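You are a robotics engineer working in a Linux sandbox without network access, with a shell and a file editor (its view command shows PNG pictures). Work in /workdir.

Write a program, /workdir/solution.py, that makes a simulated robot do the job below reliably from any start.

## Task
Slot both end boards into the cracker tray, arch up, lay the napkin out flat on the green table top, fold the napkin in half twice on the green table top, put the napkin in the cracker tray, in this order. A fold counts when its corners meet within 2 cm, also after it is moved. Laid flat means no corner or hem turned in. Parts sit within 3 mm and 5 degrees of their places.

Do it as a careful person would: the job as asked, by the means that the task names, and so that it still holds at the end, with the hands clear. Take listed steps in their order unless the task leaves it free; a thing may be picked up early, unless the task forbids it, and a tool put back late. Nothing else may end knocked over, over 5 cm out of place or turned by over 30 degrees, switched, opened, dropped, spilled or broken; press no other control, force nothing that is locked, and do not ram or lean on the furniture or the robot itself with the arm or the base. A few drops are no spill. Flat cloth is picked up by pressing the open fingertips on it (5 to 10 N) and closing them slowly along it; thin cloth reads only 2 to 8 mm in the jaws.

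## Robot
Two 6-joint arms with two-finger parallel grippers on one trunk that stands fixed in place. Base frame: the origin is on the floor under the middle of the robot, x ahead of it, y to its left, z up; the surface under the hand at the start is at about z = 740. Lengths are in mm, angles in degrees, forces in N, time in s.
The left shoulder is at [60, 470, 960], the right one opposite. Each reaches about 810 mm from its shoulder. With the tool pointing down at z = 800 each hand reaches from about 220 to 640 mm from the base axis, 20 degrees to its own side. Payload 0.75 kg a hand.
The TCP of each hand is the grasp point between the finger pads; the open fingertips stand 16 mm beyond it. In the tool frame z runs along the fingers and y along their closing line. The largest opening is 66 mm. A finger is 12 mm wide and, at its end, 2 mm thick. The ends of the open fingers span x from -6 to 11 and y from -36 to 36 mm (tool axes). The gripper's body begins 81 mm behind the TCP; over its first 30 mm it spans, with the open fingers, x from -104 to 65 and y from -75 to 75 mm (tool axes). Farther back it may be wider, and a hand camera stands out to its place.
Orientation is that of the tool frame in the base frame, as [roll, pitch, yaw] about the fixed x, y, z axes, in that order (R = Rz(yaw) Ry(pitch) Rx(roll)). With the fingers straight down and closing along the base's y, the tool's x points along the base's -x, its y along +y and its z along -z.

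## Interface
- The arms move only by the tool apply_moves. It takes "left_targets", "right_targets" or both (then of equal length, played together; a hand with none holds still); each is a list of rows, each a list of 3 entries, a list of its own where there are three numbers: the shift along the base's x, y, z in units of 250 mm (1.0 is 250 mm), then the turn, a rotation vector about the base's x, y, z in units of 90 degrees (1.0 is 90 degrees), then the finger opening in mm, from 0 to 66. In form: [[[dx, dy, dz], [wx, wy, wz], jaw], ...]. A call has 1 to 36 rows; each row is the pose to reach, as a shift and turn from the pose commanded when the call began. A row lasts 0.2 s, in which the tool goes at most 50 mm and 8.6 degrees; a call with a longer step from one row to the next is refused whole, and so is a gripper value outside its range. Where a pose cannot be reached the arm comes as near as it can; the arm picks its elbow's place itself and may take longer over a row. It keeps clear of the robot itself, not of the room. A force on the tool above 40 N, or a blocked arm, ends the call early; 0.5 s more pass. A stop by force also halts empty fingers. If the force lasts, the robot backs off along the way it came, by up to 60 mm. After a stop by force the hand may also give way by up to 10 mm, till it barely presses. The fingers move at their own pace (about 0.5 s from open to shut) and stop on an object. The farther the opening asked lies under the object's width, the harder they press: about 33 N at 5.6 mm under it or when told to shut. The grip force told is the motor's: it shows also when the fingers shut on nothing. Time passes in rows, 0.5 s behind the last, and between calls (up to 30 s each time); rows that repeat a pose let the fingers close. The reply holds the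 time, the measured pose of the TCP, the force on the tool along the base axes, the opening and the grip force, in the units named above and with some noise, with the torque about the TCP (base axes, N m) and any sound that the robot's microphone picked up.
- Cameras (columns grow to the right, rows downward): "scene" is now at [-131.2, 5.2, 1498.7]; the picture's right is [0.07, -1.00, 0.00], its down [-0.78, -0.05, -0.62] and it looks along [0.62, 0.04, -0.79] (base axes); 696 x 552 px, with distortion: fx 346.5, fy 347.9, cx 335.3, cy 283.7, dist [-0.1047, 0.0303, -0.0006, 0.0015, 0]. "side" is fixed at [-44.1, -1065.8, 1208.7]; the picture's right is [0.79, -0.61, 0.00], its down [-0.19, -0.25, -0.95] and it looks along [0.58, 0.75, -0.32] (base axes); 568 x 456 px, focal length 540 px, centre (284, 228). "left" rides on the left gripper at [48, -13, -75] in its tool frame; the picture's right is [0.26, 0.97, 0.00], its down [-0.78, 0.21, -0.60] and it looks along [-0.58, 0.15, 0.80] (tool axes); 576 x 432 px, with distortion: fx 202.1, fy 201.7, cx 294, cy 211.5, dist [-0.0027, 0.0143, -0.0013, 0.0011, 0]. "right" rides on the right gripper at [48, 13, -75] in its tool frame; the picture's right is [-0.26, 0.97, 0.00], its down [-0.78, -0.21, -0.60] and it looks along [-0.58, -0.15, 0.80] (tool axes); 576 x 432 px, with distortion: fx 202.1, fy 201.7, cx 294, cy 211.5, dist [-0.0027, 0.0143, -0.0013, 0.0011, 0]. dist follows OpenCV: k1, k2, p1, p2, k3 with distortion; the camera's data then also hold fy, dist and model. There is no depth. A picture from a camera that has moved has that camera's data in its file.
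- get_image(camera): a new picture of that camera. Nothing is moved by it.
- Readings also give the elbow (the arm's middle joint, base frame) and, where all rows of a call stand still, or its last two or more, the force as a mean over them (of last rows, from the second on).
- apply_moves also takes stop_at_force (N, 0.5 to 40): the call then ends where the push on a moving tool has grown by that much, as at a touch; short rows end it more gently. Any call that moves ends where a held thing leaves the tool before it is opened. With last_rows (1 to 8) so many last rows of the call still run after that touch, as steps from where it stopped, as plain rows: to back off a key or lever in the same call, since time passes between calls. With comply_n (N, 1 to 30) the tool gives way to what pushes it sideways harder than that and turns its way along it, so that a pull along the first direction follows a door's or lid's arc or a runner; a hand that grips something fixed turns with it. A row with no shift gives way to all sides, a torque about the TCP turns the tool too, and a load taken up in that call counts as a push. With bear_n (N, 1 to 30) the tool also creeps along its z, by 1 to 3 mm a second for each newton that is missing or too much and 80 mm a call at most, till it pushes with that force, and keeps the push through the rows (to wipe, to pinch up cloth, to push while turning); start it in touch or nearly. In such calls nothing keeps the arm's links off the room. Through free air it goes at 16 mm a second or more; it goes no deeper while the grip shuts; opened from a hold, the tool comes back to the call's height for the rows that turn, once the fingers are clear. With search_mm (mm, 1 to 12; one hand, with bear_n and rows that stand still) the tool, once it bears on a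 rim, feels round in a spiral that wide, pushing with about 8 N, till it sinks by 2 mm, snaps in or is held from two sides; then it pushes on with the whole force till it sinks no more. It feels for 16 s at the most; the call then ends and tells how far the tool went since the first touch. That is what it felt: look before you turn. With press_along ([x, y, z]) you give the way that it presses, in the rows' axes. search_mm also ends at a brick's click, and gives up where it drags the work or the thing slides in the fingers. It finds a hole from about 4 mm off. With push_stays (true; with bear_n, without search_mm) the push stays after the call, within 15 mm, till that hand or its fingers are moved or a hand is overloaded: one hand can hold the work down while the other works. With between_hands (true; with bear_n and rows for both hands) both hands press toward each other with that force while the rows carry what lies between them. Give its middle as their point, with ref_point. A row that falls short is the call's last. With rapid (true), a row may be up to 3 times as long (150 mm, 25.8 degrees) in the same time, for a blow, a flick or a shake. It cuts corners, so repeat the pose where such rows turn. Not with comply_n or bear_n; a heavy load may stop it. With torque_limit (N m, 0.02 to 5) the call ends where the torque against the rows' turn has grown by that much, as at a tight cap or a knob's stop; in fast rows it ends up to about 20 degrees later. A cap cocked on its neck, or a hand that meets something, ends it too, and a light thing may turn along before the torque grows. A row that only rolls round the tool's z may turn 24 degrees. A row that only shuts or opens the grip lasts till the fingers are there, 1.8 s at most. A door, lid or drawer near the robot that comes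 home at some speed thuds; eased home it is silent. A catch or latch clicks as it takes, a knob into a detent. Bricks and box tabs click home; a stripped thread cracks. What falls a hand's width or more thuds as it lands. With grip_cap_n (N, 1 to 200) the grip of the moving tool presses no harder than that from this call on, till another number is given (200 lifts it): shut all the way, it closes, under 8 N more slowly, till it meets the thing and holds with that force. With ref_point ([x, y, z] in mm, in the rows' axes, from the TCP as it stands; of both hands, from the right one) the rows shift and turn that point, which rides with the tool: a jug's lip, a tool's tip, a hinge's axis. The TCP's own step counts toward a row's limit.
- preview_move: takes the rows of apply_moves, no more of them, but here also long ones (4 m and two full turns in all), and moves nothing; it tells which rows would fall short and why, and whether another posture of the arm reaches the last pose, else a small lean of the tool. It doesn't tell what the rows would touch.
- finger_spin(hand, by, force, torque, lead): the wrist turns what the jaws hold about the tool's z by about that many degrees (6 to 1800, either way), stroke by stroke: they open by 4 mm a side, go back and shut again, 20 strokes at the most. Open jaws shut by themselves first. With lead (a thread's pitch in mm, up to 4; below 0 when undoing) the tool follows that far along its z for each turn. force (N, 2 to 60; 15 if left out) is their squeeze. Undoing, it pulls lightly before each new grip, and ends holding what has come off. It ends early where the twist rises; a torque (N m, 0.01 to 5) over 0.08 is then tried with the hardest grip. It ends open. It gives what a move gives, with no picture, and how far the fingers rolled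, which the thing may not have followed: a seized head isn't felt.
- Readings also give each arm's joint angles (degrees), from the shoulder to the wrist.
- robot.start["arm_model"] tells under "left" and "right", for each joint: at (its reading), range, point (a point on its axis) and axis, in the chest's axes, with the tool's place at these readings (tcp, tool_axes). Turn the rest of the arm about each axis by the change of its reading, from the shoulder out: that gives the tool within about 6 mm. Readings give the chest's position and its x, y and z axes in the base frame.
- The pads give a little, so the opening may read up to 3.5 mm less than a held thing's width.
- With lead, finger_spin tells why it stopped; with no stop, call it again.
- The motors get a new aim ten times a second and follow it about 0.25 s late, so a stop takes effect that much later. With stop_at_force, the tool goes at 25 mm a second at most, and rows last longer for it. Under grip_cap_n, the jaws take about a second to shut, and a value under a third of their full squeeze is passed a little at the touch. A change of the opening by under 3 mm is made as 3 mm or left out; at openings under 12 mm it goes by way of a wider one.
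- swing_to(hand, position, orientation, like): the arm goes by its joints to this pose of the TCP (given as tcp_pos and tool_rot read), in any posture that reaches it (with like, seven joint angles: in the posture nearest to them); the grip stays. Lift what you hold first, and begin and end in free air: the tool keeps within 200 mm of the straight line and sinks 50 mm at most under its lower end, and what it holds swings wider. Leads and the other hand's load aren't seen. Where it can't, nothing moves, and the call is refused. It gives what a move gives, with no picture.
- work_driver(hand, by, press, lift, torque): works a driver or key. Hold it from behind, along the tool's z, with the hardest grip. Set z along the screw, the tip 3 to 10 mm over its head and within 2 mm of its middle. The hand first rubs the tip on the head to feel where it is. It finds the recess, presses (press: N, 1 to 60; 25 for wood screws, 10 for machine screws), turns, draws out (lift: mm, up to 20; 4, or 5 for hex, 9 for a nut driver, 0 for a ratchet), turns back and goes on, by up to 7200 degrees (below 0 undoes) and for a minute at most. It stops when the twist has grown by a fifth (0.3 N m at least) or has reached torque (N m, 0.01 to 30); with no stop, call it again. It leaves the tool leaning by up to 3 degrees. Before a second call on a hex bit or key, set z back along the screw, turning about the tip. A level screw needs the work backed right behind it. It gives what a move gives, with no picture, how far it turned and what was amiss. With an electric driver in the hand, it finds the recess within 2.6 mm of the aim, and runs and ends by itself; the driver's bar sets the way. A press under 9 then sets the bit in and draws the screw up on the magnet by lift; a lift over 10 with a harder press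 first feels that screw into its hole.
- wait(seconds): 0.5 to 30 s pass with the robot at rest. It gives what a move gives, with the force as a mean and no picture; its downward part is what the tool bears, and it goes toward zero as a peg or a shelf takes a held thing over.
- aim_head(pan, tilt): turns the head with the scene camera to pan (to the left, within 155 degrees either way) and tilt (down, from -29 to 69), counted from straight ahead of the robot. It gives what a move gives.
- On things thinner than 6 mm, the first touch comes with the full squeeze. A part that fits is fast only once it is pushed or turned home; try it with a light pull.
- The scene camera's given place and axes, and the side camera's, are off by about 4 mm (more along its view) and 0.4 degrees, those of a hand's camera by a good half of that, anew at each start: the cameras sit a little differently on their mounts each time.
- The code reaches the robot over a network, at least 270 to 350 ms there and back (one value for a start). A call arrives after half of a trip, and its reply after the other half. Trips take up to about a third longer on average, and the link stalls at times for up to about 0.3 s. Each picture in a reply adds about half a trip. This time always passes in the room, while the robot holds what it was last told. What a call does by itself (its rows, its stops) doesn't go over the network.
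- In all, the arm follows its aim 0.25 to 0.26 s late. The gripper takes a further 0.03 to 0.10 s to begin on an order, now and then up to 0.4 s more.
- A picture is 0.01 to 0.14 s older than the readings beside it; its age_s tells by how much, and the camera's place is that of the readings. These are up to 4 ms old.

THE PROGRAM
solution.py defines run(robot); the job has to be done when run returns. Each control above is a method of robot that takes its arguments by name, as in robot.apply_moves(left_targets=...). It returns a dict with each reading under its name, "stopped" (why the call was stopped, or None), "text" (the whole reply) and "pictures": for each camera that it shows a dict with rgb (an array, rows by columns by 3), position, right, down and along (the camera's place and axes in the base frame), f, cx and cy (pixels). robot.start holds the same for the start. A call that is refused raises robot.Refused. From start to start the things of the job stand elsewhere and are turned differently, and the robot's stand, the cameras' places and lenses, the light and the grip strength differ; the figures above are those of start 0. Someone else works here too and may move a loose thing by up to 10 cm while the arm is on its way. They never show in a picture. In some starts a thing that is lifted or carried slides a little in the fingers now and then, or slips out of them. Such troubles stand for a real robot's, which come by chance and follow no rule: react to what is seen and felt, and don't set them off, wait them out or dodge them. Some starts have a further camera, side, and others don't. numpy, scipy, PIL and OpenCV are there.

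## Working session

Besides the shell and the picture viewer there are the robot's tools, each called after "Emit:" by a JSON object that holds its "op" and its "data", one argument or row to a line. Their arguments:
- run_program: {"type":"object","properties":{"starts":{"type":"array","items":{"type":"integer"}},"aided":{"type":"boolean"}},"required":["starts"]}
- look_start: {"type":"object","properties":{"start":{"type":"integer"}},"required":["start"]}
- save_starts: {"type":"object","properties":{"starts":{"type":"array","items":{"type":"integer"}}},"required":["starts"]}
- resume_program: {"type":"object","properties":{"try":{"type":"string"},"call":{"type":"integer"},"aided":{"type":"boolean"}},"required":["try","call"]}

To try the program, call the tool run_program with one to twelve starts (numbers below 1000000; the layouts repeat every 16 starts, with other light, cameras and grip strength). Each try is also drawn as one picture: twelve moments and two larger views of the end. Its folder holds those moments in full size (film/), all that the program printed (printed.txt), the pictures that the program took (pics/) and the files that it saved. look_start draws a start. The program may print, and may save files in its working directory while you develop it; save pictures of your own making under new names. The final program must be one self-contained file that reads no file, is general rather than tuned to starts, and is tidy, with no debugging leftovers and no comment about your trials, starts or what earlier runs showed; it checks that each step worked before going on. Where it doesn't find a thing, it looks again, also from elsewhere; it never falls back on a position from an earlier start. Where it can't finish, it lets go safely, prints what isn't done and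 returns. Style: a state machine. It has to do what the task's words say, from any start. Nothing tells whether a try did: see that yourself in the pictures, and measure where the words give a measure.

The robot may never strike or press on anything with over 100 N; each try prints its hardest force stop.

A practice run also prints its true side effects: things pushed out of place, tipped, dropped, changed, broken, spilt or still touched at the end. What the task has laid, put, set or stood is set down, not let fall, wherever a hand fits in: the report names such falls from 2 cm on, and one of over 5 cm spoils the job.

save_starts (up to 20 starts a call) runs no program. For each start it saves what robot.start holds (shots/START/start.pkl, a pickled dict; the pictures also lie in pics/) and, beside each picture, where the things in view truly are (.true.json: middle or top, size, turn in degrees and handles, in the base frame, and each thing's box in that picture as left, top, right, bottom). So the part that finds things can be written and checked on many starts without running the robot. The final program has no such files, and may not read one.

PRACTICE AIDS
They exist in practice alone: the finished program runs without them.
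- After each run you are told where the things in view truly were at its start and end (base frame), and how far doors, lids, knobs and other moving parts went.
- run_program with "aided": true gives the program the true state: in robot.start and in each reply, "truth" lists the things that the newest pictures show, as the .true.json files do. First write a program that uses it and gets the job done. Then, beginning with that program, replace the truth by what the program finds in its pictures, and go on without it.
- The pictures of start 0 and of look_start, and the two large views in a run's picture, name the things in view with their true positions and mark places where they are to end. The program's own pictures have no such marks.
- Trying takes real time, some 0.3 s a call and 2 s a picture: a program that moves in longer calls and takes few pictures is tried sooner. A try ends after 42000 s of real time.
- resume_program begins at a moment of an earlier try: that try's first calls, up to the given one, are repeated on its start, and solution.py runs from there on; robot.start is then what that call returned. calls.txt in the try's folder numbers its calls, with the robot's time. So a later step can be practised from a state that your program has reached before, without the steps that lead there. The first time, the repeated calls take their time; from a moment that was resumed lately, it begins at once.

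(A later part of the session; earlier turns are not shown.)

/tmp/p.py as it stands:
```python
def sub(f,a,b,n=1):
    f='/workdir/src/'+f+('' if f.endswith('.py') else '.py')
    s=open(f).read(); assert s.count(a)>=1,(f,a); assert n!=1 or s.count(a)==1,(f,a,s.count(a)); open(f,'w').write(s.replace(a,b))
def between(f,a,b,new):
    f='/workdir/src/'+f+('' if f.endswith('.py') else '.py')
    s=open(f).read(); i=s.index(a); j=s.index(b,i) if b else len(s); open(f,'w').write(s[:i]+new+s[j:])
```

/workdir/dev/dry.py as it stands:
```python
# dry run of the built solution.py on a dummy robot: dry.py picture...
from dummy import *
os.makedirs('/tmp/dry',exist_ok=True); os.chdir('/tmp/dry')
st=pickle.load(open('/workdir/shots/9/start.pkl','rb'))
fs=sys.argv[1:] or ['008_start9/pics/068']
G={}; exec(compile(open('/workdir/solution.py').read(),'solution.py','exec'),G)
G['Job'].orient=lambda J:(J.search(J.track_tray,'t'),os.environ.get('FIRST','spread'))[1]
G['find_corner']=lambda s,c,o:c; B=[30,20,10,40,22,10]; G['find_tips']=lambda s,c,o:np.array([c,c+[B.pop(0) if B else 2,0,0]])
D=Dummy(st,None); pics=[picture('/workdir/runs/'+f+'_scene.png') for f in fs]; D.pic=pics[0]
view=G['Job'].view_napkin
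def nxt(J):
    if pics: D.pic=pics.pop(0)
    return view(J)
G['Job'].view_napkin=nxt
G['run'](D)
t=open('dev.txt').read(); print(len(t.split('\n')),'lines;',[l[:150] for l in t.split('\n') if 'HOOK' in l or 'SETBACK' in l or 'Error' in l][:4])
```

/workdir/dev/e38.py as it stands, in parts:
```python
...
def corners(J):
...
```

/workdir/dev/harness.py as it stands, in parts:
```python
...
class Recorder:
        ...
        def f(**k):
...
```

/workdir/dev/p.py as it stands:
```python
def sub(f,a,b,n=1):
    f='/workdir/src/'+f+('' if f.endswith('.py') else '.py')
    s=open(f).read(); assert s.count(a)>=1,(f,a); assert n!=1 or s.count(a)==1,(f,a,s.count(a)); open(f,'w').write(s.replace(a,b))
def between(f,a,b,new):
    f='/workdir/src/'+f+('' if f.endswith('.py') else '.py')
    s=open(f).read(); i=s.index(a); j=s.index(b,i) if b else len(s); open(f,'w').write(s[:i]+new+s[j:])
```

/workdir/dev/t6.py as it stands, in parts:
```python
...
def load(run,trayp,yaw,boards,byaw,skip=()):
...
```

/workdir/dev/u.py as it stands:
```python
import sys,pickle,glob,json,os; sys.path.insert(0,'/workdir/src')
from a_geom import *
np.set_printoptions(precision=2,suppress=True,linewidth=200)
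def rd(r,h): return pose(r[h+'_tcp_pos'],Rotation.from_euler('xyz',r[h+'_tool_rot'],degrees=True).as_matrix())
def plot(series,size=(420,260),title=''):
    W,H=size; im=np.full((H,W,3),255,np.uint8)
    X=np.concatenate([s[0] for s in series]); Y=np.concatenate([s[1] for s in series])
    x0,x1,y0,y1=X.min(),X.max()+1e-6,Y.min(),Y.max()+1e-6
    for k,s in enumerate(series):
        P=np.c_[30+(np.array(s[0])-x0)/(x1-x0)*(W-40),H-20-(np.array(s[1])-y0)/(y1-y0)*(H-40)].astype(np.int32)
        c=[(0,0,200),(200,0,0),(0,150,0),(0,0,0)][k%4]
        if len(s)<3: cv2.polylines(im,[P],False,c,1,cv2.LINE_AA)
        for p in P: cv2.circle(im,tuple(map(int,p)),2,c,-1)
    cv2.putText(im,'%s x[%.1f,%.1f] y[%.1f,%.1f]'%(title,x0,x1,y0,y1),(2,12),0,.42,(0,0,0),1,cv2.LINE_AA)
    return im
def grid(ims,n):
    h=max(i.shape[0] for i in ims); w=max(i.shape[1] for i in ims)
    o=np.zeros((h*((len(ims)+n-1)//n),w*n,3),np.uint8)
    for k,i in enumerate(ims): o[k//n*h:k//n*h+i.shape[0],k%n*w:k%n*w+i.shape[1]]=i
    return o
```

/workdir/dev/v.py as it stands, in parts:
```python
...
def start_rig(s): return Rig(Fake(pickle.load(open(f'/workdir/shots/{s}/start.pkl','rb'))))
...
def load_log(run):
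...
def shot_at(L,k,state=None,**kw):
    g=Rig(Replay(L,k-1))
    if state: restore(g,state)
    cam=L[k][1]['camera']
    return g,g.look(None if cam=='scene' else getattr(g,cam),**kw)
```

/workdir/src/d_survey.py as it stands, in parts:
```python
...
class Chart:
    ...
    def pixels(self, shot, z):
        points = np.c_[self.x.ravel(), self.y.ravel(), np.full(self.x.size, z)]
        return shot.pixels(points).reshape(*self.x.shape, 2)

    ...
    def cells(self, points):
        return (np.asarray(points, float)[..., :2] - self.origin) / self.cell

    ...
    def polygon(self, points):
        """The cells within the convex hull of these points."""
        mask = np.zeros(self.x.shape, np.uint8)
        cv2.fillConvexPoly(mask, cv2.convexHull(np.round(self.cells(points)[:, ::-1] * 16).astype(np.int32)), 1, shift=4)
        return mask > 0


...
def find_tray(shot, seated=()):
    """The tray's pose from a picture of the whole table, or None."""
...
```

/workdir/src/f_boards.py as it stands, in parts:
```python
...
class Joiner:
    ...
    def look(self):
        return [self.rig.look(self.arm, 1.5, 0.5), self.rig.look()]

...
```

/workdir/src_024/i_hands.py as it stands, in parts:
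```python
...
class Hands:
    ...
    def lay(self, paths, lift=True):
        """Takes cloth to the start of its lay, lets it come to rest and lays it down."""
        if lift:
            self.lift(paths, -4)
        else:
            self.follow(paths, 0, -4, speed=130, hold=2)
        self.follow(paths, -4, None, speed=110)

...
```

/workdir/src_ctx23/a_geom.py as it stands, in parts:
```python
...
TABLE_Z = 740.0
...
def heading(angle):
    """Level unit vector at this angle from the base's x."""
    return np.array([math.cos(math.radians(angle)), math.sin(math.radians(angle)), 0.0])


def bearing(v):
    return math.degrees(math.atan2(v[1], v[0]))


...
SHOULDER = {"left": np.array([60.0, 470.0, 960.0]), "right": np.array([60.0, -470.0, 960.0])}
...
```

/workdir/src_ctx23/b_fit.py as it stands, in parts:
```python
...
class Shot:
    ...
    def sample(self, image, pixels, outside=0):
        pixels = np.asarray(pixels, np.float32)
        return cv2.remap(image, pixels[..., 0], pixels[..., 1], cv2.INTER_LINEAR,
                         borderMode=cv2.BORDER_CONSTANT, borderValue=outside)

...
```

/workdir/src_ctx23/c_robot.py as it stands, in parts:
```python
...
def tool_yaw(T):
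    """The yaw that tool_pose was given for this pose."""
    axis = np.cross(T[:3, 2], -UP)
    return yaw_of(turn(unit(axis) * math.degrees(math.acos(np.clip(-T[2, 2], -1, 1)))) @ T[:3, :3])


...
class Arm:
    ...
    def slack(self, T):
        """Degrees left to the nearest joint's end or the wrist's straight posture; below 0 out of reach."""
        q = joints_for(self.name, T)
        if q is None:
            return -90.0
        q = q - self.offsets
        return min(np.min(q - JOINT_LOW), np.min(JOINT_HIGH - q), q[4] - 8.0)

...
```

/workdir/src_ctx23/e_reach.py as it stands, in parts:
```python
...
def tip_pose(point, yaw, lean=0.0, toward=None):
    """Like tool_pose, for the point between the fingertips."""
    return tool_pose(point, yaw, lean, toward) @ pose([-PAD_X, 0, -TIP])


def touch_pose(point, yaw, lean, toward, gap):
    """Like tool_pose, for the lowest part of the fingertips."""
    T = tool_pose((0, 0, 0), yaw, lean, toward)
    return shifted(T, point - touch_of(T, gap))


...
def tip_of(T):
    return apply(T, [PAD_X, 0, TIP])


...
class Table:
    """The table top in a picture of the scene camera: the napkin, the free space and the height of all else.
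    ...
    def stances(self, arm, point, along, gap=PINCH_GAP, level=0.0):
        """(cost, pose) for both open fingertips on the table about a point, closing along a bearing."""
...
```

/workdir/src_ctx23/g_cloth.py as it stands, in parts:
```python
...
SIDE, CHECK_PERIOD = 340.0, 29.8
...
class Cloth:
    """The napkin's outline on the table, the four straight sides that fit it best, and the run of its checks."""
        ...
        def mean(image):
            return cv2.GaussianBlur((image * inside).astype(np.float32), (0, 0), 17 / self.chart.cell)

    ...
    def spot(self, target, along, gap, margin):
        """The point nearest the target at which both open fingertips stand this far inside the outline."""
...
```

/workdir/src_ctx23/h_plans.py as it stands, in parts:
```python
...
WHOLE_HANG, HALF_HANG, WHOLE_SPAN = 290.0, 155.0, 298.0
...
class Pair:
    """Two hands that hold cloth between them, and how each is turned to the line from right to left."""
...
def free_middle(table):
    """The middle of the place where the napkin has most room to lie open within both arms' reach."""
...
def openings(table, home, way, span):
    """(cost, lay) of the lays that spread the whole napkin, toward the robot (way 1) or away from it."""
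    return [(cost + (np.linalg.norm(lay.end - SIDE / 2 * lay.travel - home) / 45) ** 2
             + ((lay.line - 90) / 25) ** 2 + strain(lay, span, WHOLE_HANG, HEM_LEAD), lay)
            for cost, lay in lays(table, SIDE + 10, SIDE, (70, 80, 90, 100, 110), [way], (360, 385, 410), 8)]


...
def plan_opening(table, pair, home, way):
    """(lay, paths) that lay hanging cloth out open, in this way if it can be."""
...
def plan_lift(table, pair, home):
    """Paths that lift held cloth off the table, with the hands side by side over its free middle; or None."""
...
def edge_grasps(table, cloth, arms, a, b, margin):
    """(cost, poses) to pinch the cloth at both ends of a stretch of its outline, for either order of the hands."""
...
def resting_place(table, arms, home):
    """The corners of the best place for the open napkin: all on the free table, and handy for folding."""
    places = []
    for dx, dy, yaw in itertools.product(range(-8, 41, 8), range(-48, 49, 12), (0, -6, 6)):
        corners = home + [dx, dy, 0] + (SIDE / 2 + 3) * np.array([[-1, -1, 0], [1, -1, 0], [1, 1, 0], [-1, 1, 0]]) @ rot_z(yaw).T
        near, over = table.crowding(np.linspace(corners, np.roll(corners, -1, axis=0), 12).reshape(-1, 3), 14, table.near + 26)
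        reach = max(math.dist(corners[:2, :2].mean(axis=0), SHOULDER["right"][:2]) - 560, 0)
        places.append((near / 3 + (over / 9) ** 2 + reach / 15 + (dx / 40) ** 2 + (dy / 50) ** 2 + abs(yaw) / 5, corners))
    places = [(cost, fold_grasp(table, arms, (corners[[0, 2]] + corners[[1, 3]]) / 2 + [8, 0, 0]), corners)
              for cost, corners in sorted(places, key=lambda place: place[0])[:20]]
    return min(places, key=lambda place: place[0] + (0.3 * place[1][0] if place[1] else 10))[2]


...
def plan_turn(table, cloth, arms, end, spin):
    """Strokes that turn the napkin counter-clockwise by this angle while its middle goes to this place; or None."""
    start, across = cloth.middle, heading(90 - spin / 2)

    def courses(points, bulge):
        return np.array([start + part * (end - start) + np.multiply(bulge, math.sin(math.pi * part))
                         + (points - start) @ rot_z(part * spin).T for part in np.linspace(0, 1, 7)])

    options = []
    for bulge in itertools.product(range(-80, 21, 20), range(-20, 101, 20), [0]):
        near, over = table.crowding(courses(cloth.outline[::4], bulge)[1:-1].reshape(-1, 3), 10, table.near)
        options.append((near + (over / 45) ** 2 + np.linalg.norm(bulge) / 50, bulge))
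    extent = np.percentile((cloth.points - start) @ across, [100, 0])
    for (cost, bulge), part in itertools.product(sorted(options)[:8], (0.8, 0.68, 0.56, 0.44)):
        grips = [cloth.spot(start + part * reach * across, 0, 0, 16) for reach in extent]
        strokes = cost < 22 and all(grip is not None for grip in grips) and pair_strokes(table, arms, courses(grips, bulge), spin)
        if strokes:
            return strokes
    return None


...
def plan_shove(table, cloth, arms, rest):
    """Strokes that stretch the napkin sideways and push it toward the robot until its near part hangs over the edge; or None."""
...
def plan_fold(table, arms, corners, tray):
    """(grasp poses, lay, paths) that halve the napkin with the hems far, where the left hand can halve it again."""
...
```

View /workdir/runs/071_start81/film.png

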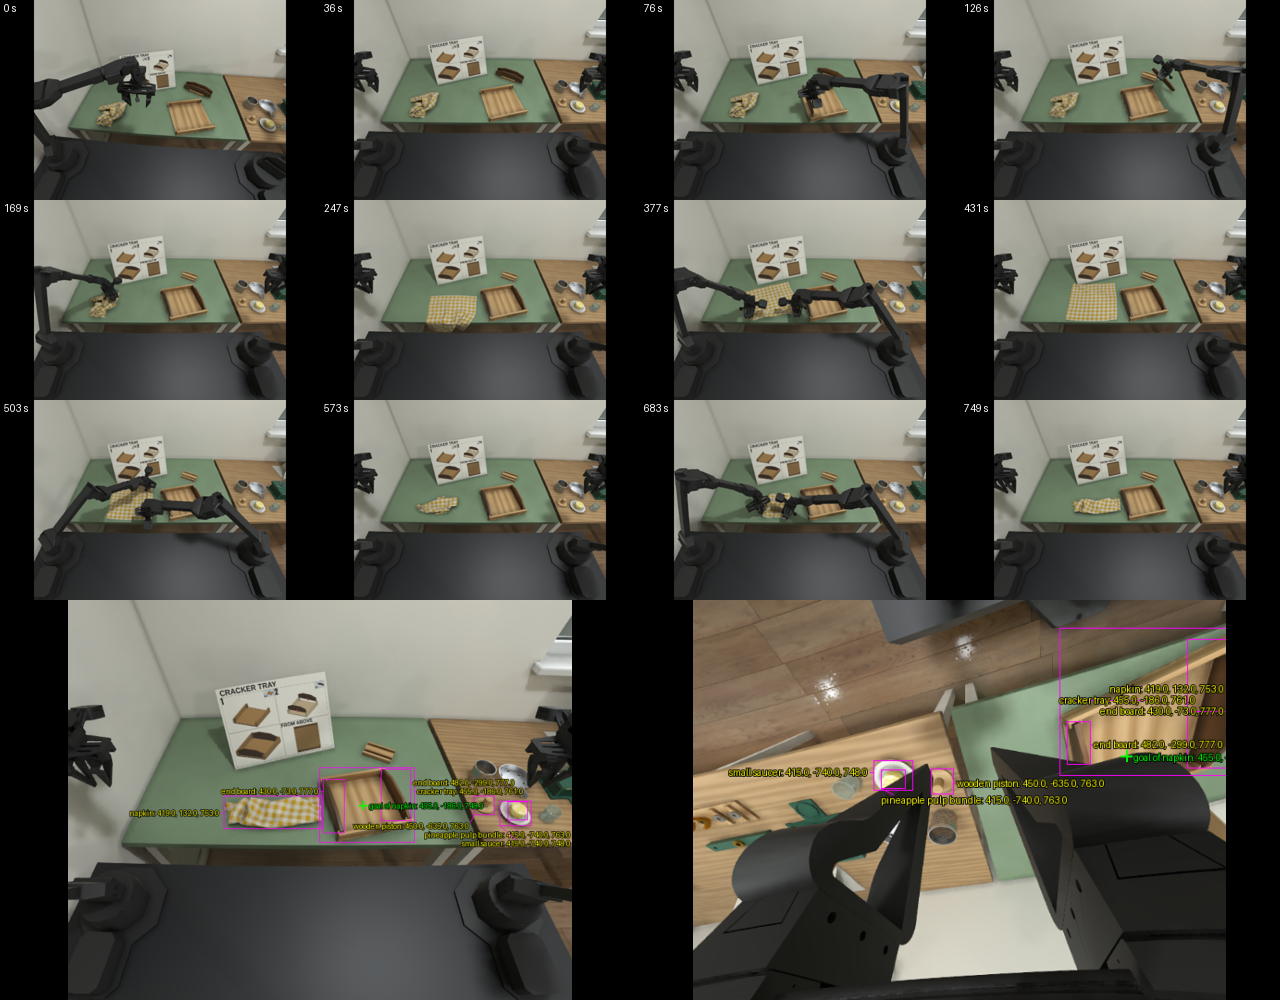

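```bash
cd /workdir && ls runs/071_start81/film runs/071_start81/pics 2>/dev/null | head -30; ls dev; cat dev/t78.py | head -40; cat dev/dryall.sh
```

```text
al.py
base0.py
cal5.pkl
close.pkl
common.py
dry.py
dry2.py
dryall.sh
dummy.py
e1.py
e10.py
e11.py
e12.py
e13.py
e14.py
e15.py
e16.py
e17.py
e18.py
e19.py
e2.py
e20.py
e21.py
e22.py
e23.py
e24.py
e25.py
e26.py
e27.py
e28.py
e29.py
e3.py
e30.py
e31.py
e32.py
e33.py
e34.py
e35.py
e36.py
e37.py
e38.py
e39.py
e4.py
e40.py
e41.py
e42.py
e43.py
e44.py
e45.py
e46.py
e47.py
e48.py
e49.py
e5.py
e50.py
e51.py
e6.py
e7.py
e8.py
e9.py
f2.py
f3.py
f4.py
ff.py
fl.py
fold.py
fv.py
harness.py
hc.py
hg.py
lab.py
lg.py
m.py
m2.py
models0.py
mv.py
p.py
p70.py
p71.py
p72.py
p73.py
sc.py
sq.py
st.py
sv.py
t1.py
t10.py
t11.py
t12.py
t13.py
t14.py
t15.py
t16.py
t17.py
t18.py
t19.py
t2.py
t20.py
t21.py
t22.py
t23.py
t24.py
t25.py
t26.py
t27.py
t28.py
t29.py
t3.py
t30.py
t31.py
t32.py
t33.py
t34.py
t35.py
t36.py
t37.py
t38.py
t39.py
t4.py
t40.py
t41.py
t42.py
t43.py
t44.py
t45.py
t46.py
t47.py
t48.py
t49.py
t5.py
t50.py
t51.py
t52.py
t53.py
t54.py
t55.py
t6.py
t60.py
t61.py
t62.py
t63.py
t64.py
t7.py
t70.py
t71.py
t72.py
t73.py
t74.py
t75.py
t76.py
t77.py
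t78.py
t79.py
t8.py
t80.py
t81.py
t82.py
t83.py
t84.py
t9.py
tab.py
trace.py
tx.py
u.py
v.py
variants.py
zz.py
from v import *
import time,multiprocessing as mp
def lean(T): return math.degrees(math.acos(min(-T[2,2],1)))
def pn(poses): return ' '.join('%s%s y%.0f l%.0f%s'%(a.name[0],tip_of(T)[:2].round().astype(int),tool_yaw(T),lean(T),'A'*bool(askew(T))) for a,T in poses.items())
def one(s):
    g=start_rig(s); sh=g.look(); tray=find_tray(sh,[]); t=Table(sh,tray); arms=(g.left,g.right); home=free_middle(t); out='%d near %d home %s'%(s,t.near,home[:2])
    C=resting_place(t,arms,home); t0=time.time()
    p=plan_fold(t,arms,C,tray)
    if p is None: return out+' NO FOLD'
    poses,lay,paths=p
    out+=' rest %s -> %s line %d (%.0fs)'%(C.mean(0)[:2].round(),pn({a:p[-1] for a,p in paths.items()}),lay.line,time.time()-t0)
    sw=swing_path(t,g.left,paths[g.left][-1],tip_of(paths[g.right][-1]),lay.travel)[g.left]; out+=' swing lean %s'%[round(lean(T)) for T in sw]
    return out
if __name__=='__main__':
    with mp.Pool(2) as p: print('\n'.join(p.map(one,[int(a) for a in sys.argv[1:]] or range(16))))
cd /workdir/dev; python3 dry.py 026_start0/pics/034 026_start0/pics/047 063_start0/pics/102 063_start0/pics/111 061_start43/pics/119 061_start43/pics/128 063_start0/pics/111 063_start0/pics/083 060_start0/pics/154 060_start0/pics/165 060_start0/pics/165 060_start0/pics/193 2>&1 | tail -5
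```

```bash
cd /workdir/dev && cat > t85.py <<'EOF'
from v import *
def setup(s):
    g=start_rig(s); sh=g.look(); tray=find_tray(sh,[]); t=Table(sh,tray); arms=(g.left,g.right); home=free_middle(t)
    return g,sh,tray,t,arms,home
def top(sh,t,extra=()):
    ch=t.chart; im=sh.sample(sh.rgb[:,:,::-1].astype(np.float32),ch.pixels(sh,TABLE_Z)).astype(np.uint8).copy()
    for c in cv2.findContours((t.berth>0).astype(np.uint8),cv2.RETR_LIST,cv2.CHAIN_APPROX_NONE)[0]: cv2.polylines(im,[c],True,(0,0,255),1)
    for P,col in extra: cv2.polylines(im,[np.round(ch.cells(np.array(P))[:,::-1]).astype(np.int32)],True,col,1)
    return im[::-1,::-1][:,100:560]
if __name__=='__main__':
    ims=[]
    for s in (1,7,15,3):
        g,sh,tray,t,arms,home=setup(s); C=resting_place(t,arms,home); print(s,'near',t.near,t.edge,'home',home,'rest',C[:,:2].round().tolist())
        ex=[(C,(255,0,0))]
        for a,col in ((g.left,(255,255,0)),(g.right,(255,0,255))):
            P=[]
            for ang in range(-10,100,6):
                d=heading(ang if a.name=='right' else -ang)
                rs=[r for r in range(500,900,10) if t.stances.__self__ and any(a.slack(touch_pose(np.r_[(SHOULDER[a.name]+r*d)[:2],TABLE_Z],bearing(d)+180,l,bearing(d),12))>3 for l in (0,15,30,45))]
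                P.append(SHOULDER[a.name]+max(rs)*d)
            ex.append((P,col)); print(a.name,np.linalg.norm((P[3]-SHOULDER[a.name])[:2]))
        for way in (1,-1):
            o=sorted(openings(t,home,way,WHOLE_SPAN),key=lambda x:x[0])[:3]; print(' way',way,[(round(c,1),l.end[:2].tolist(),l.line,l.run) for c,l in o])
        ims.append(top(sh,t,ex))
    cv2.imwrite('/workdir/v/a.png',cv2.resize(np.vstack([np.hstack(ims[:2]),np.hstack(ims[2:])]),None,fx=1.3,fy=1.3))
EOF
python3 t85.py; python3 - <<'EOF'
import json
for s in (1,7):
    print([ (t['name'],t.get('centre') or t.get('top'),t.get('size'),t.get('yaw')) for t in json.load(open(f'/workdir/shots/{s}/pics/000_scene.true.json'))['things'] if t['name'] in('green table top','cracker tray') or 'leaf' in t['name'] or 'card' in t['name']])
EOF
```

```text
1 near 302.0 310.0 home [480. 158. 740.] rest [[315.0, -3.0], [661.0, -3.0], [661.0, 343.0], [315.0, 343.0]]
left 710.0000000000001
right 710.0000000000001
 way 1 [(np.float64(5.7), [360.0, 194.0], 80, 385), (np.float64(6.6), [360.0, 206.0], 80, 385), (np.float64(6.8), [330.0, 158.0], 90, 385)]
 way -1 [(np.float64(6.8), [670.0, 134.0], 80, 410), (np.float64(7.0), [650.0, 146.0], 90, 410), (np.float64(7.1), [650.0, 158.0], 90, 410)]
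7 near 296.0 304.0 home [470.  62. 740.] rest [[321.0, -99.0], [667.0, -99.0], [667.0, 247.0], [321.0, 247.0]]
left 710.0000000000001
right 710.0000000000001
 way 1 [(np.float64(2.0), [320.0, 74.0], 90, 360), (np.float64(2.1), [320.0, 86.0], 90, 360), (np.float64(2.1), [320.0, 62.0], 90, 360)]
 way -1 [(np.float64(1.0), [650.0, 62.0], 90, 410), (np.float64(1.1), [640.0, 62.0], 90, 410), (np.float64(1.1), [640.0, 50.0], 90, 410)]
15 near 222.0 203.96791920767902 home [400. 170. 740.] rest [[243.0, -3.0], [589.0, -3.0], [589.0, 343.0], [243.0, 343.0]]
left 710.0000000000001
right 710.0000000000001
 way 1 [(np.float64(2.1), [250.0, 170.0], 90, 410), (np.float64(2.9), [250.0, 182.0], 90, 410), (np.float64(3.1), [260.0, 170.0], 90, 410)]
 way -1 [(np.float64(2.9), [570.0, 170.0], 90, 360), (np.float64(3.1), [570.0, 158.0], 90, 360), (np.float64(3.1), [580.0, 170.0], 90, 385)]
3 near 256.0 264.0 home [440.  74. 740.] rest [[283.0, -87.0], [629.0, -87.0], [629.0, 259.0], [283.0, 259.0]]
left 710.0000000000001
right 710.0000000000001
 way 1 [(np.float64(1.5), [280.0, 86.0], 90, 360), (np.float64(1.8), [280.0, 98.0], 90, 360), (np.float64(2.1), [280.0, 74.0], 90, 360)]
 way -1 [(np.float64(0.1), [610.0, 74.0], 90, 410), (np.float64(0.3), [620.0, 74.0], 90, 410), (np.float64(0.3), [610.0, 86.0], 90, 410)]
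[('cracker tray', [449.0, -191.0, 761.0], [250.0, 256.0, 42.0], -166.0), ('green table top', [645.0, 40.0, 740.0], [1180.0, 680.0], -90.0), ('cracker tray', [449.0, -191.0, 748.0], [214.0, 214.0], -166.0)]
[('cracker tray', [462.0, -347.0, 761.0], [250.0, 256.0, 42.0], 92.0), ('green table top', [645.0, 40.0, 740.0], [1180.0, 680.0], -90.0), ('cracker tray', [462.0, -347.0, 748.0], [214.0, 214.0], 92.0)]
```

View /workdir/v/a.png

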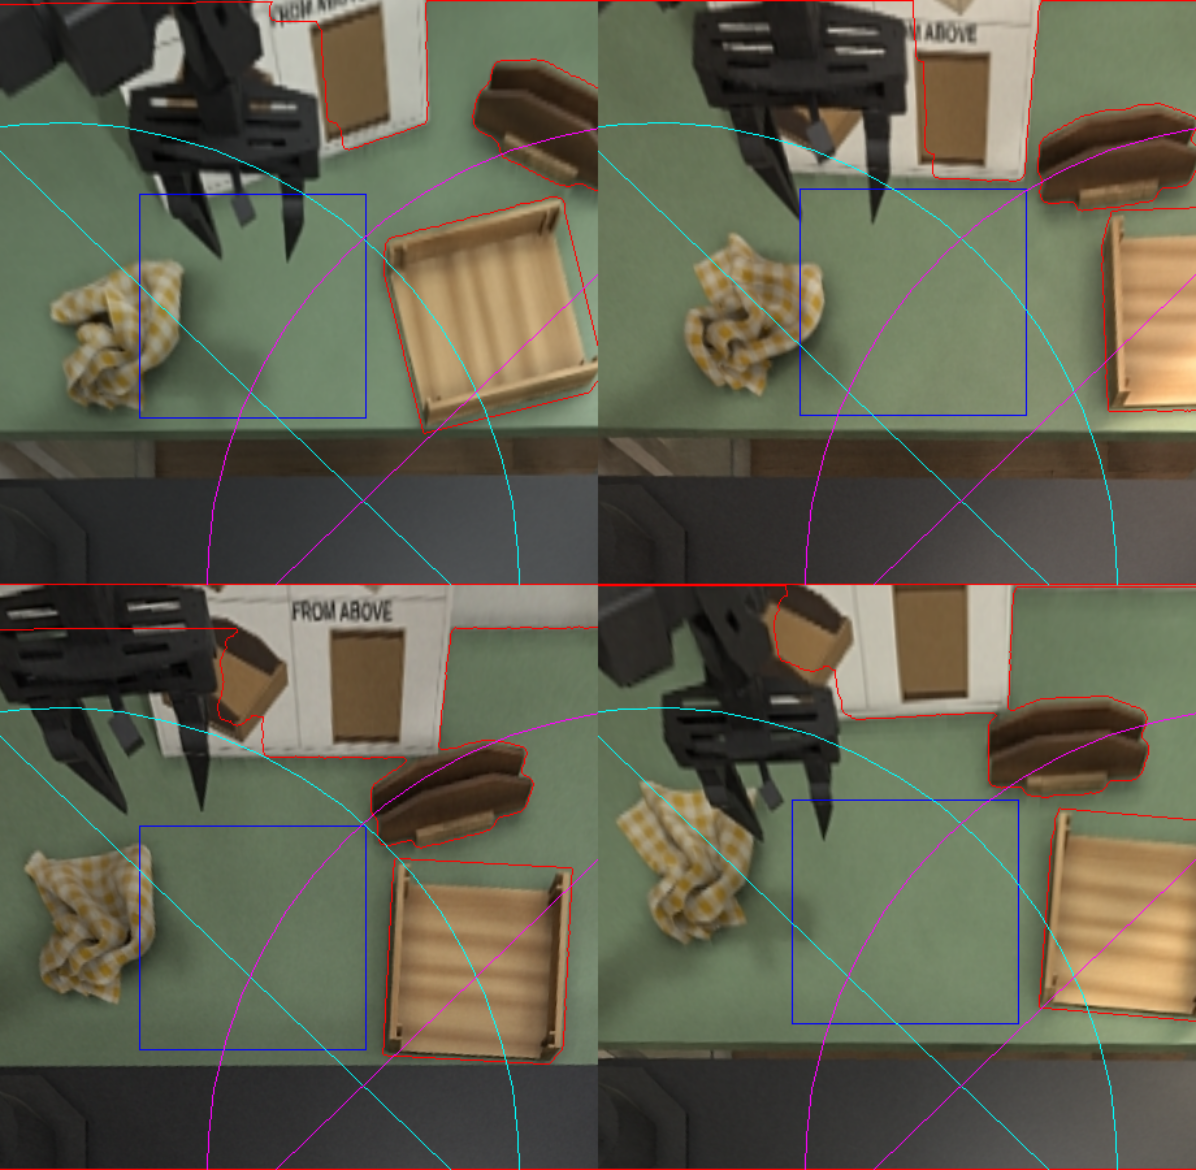

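```bash
cd /workdir/dev && ls -d ../runs/09*start{33,49,65,81,17,1,71,55,39,7} 2>/dev/null; cat > t86.py <<'EOF'
from t85 import *
def setup2(run,k=None):
    d=f'/workdir/runs/{run}'; L=load_log(run)
    st=sorted(int(f.split('_')[-1][:-4]) for f in glob.glob(d+'/state_*.pkl'))
    k=[i for i in range(len(L)) if L[i][0]=='get_image' and L[i][1]['camera']=='scene' and i>st[1]][0]
    g,sh=shot_at(L,k,f'{d}/state_{st[1]}.pkl'); S=pickle.load(open(f'{d}/state_{st[1]}.pkl','rb'))
    tray=S['tray']; t=Table(sh,tray); return g,sh,tray,t,(g.left,g.right),free_middle(t)
if __name__=='__main__':
    g,sh,tray,t,arms,home=setup2('093_start33'); C=resting_place(t,arms,home); print(t.near,t.edge,home,C[:,:2].round().tolist())
    print([ (y,t.chart.x[np.argmax((t.berth[:,int((y+760)/2)]<0)&(t.chart.x[:,0]>600)),0]) for y in range(-80,400,30)])
    im=top(sh,t,[(C,(255,0,0))]); im=cv2.resize(im,None,fx=1.6,fy=1.6)
    b=cv2.resize(sh.rgb[60:330,150:460,::-1].astype(np.uint8),(827,720),interpolation=cv2.INTER_CUBIC)
    cv2.imwrite('/workdir/v/a.png',np.hstack([im,b]))
EOF
python3 t86.py
```

```text
../runs/091_start33
../runs/091_start71
../runs/093_start33
298.0 306.0 [460. 158. 740.] [[311.0, -3.0], [657.0, -3.0], [657.0, 343.0], [311.0, 343.0]]
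[(-80, np.float64(760.0)), (-50, np.float64(750.0)), (-20, np.float64(740.0)), (10, np.float64(730.0)), (40, np.float64(720.0)), (70, np.float64(710.0)), (100, np.float64(700.0)), (130, np.float64(690.0)), (160, np.float64(680.0)), (190, np.float64(672.0)), (220, np.float64(662.0)), (250, np.float64(652.0)), (280, np.float64(642.0)), (310, np.float64(652.0)), (340, np.float64(730.0)), (370, np.float64(808.0))]
```

View /workdir/v/a.png

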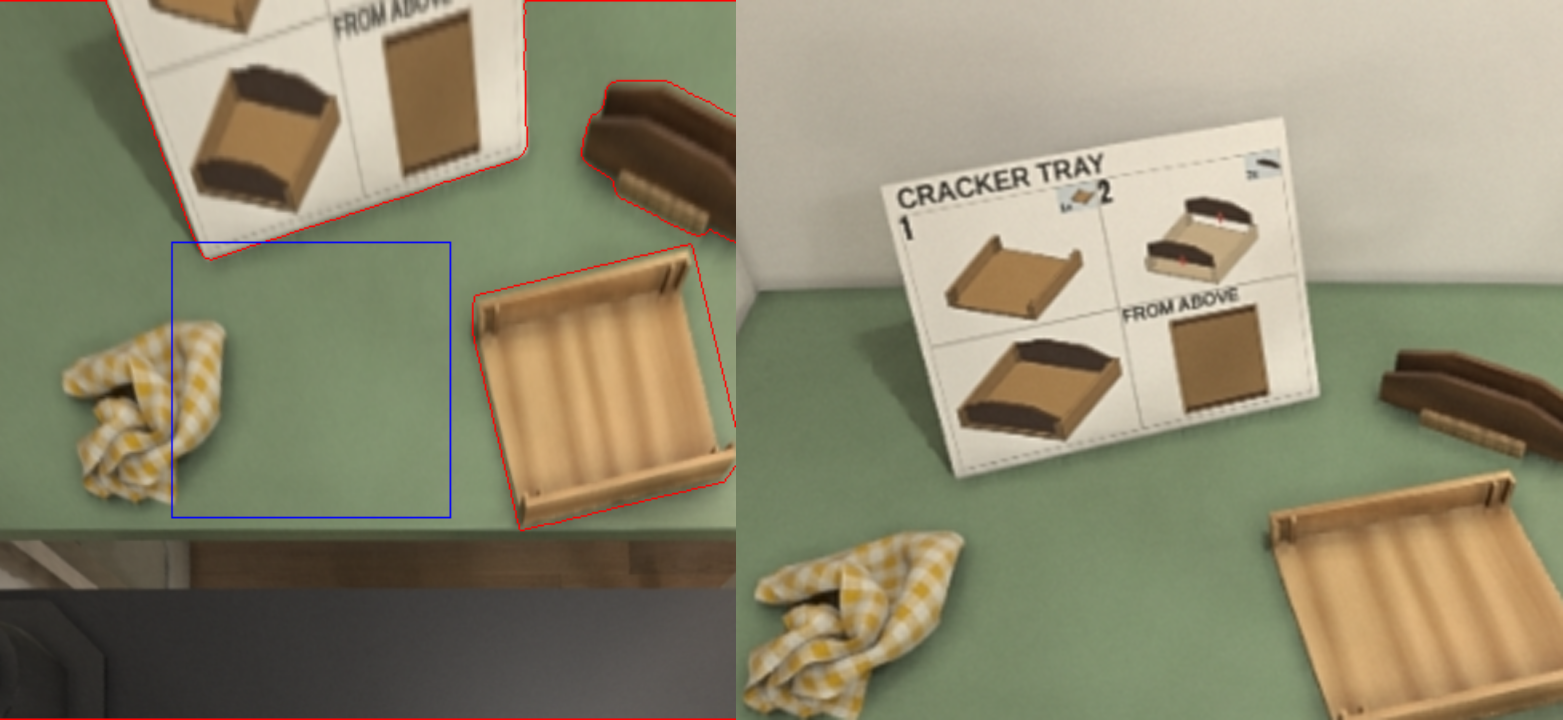

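```bash
cd /workdir/dev && cp -r ../src ../src_ctx25 && python3 - <<'EOF'
from p import *
sub('h_plans','''    start, across = cloth.middle, heading(90 - spin / 2)

    def courses''','''    start = cloth.middle

    def courses''')
sub('h_plans','''    for bulge in itertools.product(range(-80, 21, 20), range(-20, 101, 20), [0]):''','''    for bulge in itertools.product(range(-100, 21, 20), range(-20, 101, 20), [0]):''')
sub('h_plans','''    extent = np.percentile((cloth.points - start) @ across, [100, 0])
    for (cost, bulge), part in itertools.product(sorted(options)[:8], (0.8, 0.68, 0.56, 0.44)):
        grips = [cloth.spot(start + part * reach * across, 0, 0, 16) for reach in extent]
''','''    for line, (cost, bulge), part in itertools.product((90, 72, 55), sorted(options)[:6], (0.8, 0.68, 0.56, 0.44)):
        across = heading(line - spin / 2)
        extent = np.percentile((cloth.points - start) @ across, [100, 0])
        grips = [cloth.spot(start + part * reach * across, 0, 0, 16) for reach in extent]
''')
sub('h_plans','''    """The corners of the best place for the open napkin: all on the free table, and handy for folding."""
    places = []
    for dx, dy, yaw in itertools.product(range(-8, 41, 8), range(-48, 49, 12), (0, -6, 6)):''','''    """The corners of the best place for the open napkin: on the free table as far as that has room, and handy for folding."""
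    places = []
    for dx, dy, yaw in itertools.product(range(-24, 41, 4), range(-48, 49, 12), (0, -3, 3, -6, 6)):''')
sub('h_plans','''np.roll(corners, -1, axis=0), 12).reshape(-1, 3), 14, table.near + 26)''','''np.roll(corners, -1, axis=0), 40).reshape(-1, 3), 14, table.near + 26)''')
sub('h_plans','''        places.append((near / 3 + (over / 9) ** 2 + reach''','''        places.append((near / 3 + 3 * max(near - 12, 0) + (over / 9) ** 2 + reach''')
EOF
cat > t87.py <<'EOF'
from t86 import *
import time,multiprocessing as mp
def fake(t,C):
    m=t.chart.polygon(C); t.cloth=m; t.red=cv2.GaussianBlur(m.astype(np.float32),(0,0),0.7); return Cloth(t)
def pn(poses): return ' '.join('%s%s l%.0f'%(a.name[0],tip_of(T)[:2].round().astype(int),math.degrees(math.acos(min(-T[2,2],1)))) for a,T in poses.items())
def one(run):
    g,sh,tray,t,arms,home=setup2(run); t0=time.time(); C=resting_place(t,arms,home); out='%s near %d home %s rest %s (%.1fs)'%(run,t.near,home[:2],C[:,:2].round().astype(int).tolist(),time.time()-t0)
    c=fake(t,C)
    for spin in (90,-90):
        t0=time.time(); s=plan_turn(t,c,arms,C.mean(0),spin)
        out+='\n   turn %d: %s (%.1fs)'%(spin,s and (pn({a:p[0] for a,p in s.items()}),pn({a:p[3] for a,p in s.items()}),pn({a:p[-1] for a,p in s.items()})),time.time()-t0)
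    p=plan_fold(t,arms,C,tray); out+='\n   fold %s'%(p and pn(p[0]))
    s=plan_shove(t,c,arms,C); out+=' shove %s'%(s and pn({a:p[0] for a,p in s.items()}))
    for way in (1,-1):
      for yl,yr in ((0,0),(180,180),(0,180),(180,0),(20,-20)):
        top=np.array([min(home[0],420),min(home[1],90),TABLE_Z+SIDE+30])
        poses={}
        for a,sg,y in ((g.left,1,yl),(g.right,-1,yr)):
            poses[a]=tip_pose(top+[0,sg*149,0],90+y,0)
            if a.slack(poses[a])<0: out+='!'
        t0=time.time()
        try: lay,paths=plan_opening(t,Pair(poses),home,way); out+='\n   open %d %s: way %d end %s line %d run %d (%.0fs)'%(way,(yl,yr),lay.way,lay.end[:2],lay.line,lay.run,time.time()-t0)
        except Setback as e: out+='\n   open %d %s FAIL (%.0fs)'%(way,(yl,yr),time.time()-t0)
    return out
if __name__=='__main__':
    with mp.Pool(2) as p: print('\n'.join(p.map(one,sys.argv[1:])))
EOF
python3 t87.py 093_start33 091_start71
```

```text
093_start33 near 298 home [460. 158.] rest [[291, -27], [637, -27], [637, 319], [291, 319]] (1.1s)
   turn 90: ('l[564 191] l9 r[378 106] l36', 'l[401 341] l9 r[336 152] l36', 'l[424 232] l9 r[515  59] l36') (1.3s)
   turn -90: ('l[426 235] l9 r[517  61] l36', 'l[401 322] l9 r[336 133] l36', 'l[562 189] l9 r[376 105] l36') (1.6s)
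   fold l[464 301] l5 r[463  -4] l20 shove l[401 279] l0 r[404  19] l18!
   open 1 (0, 0) FAIL (0s)!
   open 1 (180, 180) FAIL (0s)!
   open 1 (0, 180) FAIL (0s)!
   open 1 (180, 0) FAIL (0s)!
   open 1 (20, -20) FAIL (0s)!
   open -1 (0, 0) FAIL (0s)!
   open -1 (180, 180) FAIL (0s)!
   open -1 (0, 180) FAIL (0s)!
   open -1 (180, 0) FAIL (0s)!
   open -1 (20, -20) FAIL (0s)
091_start71 near 294 home [470.  62.] rest [[317, -99], [663, -99], [663, 247], [317, 247]] (1.3s)
   turn 90: ('l[635 215] l27 r[358 -59] l36', 'l[437 373] l27 r[434 -19] l36', 'l[357 213] l27 r[635 -62] l36') (0.1s)
   turn -90: ('l[358 216] l27 r[632 -56] l36', 'l[437 354] l27 r[437 -38] l36', 'l[633 214] l27 r[352 -57] l36') (0.1s)
   fold l[490 229] l5 r[490 -81] l10 shove l[427 207] l0 r[427 -57] l0!
   open 1 (0, 0) FAIL (0s)!
   open 1 (180, 180) FAIL (0s)!
   open 1 (0, 180) FAIL (0s)!
   open 1 (180, 0) FAIL (0s)!
   open 1 (20, -20) FAIL (0s)!
   open -1 (0, 0) FAIL (0s)!
   open -1 (180, 180) FAIL (0s)!
   open -1 (0, 180) FAIL (0s)!
   open -1 (180, 0) FAIL (0s)!
   open -1 (20, -20) FAIL (0s)
```

```bash
cd /workdir/dev && cat > t88.py <<'EOF'
from t87 import *
def one(run):
    g,sh,tray,t,arms,home=setup2(run); C=resting_place(t,arms,home); out=run
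    for name,P in (('rest',C),('small',np.array([[330,10,740],[500,10,740],[500,300,740],[330,300,740.]]))):
      c=fake(t,P)
      for k in range(4):
        for eff,poses in edge_grasps(t,c,arms,c.corners[k],c.corners[(k+1)%4],15):
            paths=plan_lift(t,Pair(poses),home)
            out+='\n %s hem %d %s lift %s'%(name,k,pn(poses),paths and pn({a:p[-1] for a,p in paths.items()}))
            if not paths: continue
            pair=Pair({a:p[-1] for a,p in paths.items()}); out+=' yaws %s'%[round(tool_yaw(p[-1])) for p in paths.values()]
            for way in (1,-1):
                t0=time.time()
                try: lay,ps=plan_opening(t,pair,home,way); out+='\n      open %d: way %d end %s line %d run %d (%.0fs) %s'%(way,lay.way,lay.end[:2],lay.line,lay.run,time.time()-t0,pn({a:p[1] for a,p in ps.items()}))
                except Setback as e: out+='\n      open %d FAIL (%.0fs)'%(way,time.time()-t0)
    return out
if __name__=='__main__':
    with mp.Pool(2) as p: print('\n'.join(p.map(one,sys.argv[1:])))
EOF
python3 t88.py 093_start33 091_start71
```

```text
093_start33
 rest hem 3 l[331 307] l0 r[331 -11] l0 lift l[420 248] l0 r[420 -68] l24 yaws [90, -90]
      open 1: way 1 end [320. 122.] line 90 run 360 (0s) l[680 279] l32 r[680 -35] l64
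      open -1: way 1 end [320. 122.] line 90 run 360 (3s) l[680 279] l32 r[680 -35] l64
 small hem 0 l[492  49] l15 r[350  49] l30 lift l[420 160] l6 r[420  20] l32 yaws [-90, -90]
      open 1: way 1 end [320.  98.] line 90 run 360 (0s) l[680 167] l48 r[680  29] l80
      open -1: way 1 end [320.  98.] line 90 run 360 (3s) l[680 167] l48 r[680  29] l80
 small hem 1 l[463 287] l0 r[463  30] l20 lift l[420 218] l0 r[420 -38] l24 yaws [90, 90]
      open 1: way 1 end [320. 122.] line 90 run 360 (0s) l[680 249] l40 r[680  -5] l72
      open -1: way 1 end [320. 122.] line 90 run 360 (3s) l[680 249] l40 r[680  -5] l72
 small hem 3 l[369 287] l0 r[369  30] l10 lift l[420 217] l0 r[420 -37] l24 yaws [90, -90]
      open 1: way 1 end [320. 122.] line 90 run 360 (0s) l[680 248] l40 r[680  -4] l72
      open -1: way 1 end [320. 122.] line 90 run 360 (3s) l[680 248] l40 r[680  -4] l72
091_start71
 rest hem 3 l[357 235] l0 r[357 -83] l0 lift l[420 220] l0 r[420 -96] l16 yaws [90, -90]
      open 1: way 1 end [320.  62.] line 90 run 360 (0s) l[680 219] l40 r[680 -95] l56
      open -1: way -1 end [640.  62.] line 90 run 410 (0s) l[230 219] l0 r[230 -95] l0
 small hem 0 l[492  49] l15 r[350  49] l30 lift l[420 132] l8 r[420  -8] l32 yaws [-90, -90]
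      open 1: way 1 end [320.  62.] line 90 run 360 (0s) l[680 131] l48 r[680  -7] l72
      open -1: way -1 end [630.  26.] line 90 run 410 (0s) l[220  95] l0 r[220 -43] l32
 small hem 1 l[463 287] l0 r[463  30] l25 lift l[420 190] l6 r[420 -66] l24 yaws [90, -90]
      open 1: way 1 end [320.  62.] line 90 run 360 (0s) l[680 189] l40 r[680 -65] l56
      open -1: way -1 end [640.  50.] line 90 run 410 (0s) l[230 177] l6 r[230 -77] l0
 small hem 3 l[369 287] l0 r[369  30] l10 lift l[420 189] l6 r[420 -65] l24 yaws [90, -90]
      open 1: way 1 end [320.  62.] line 90 run 360 (0s) l[680 188] l40 r[680 -64] l56
      open -1: way -1 end [640.  50.] line 90 run 410 (0s) l[230 176] l6 r[230 -76] l0
```

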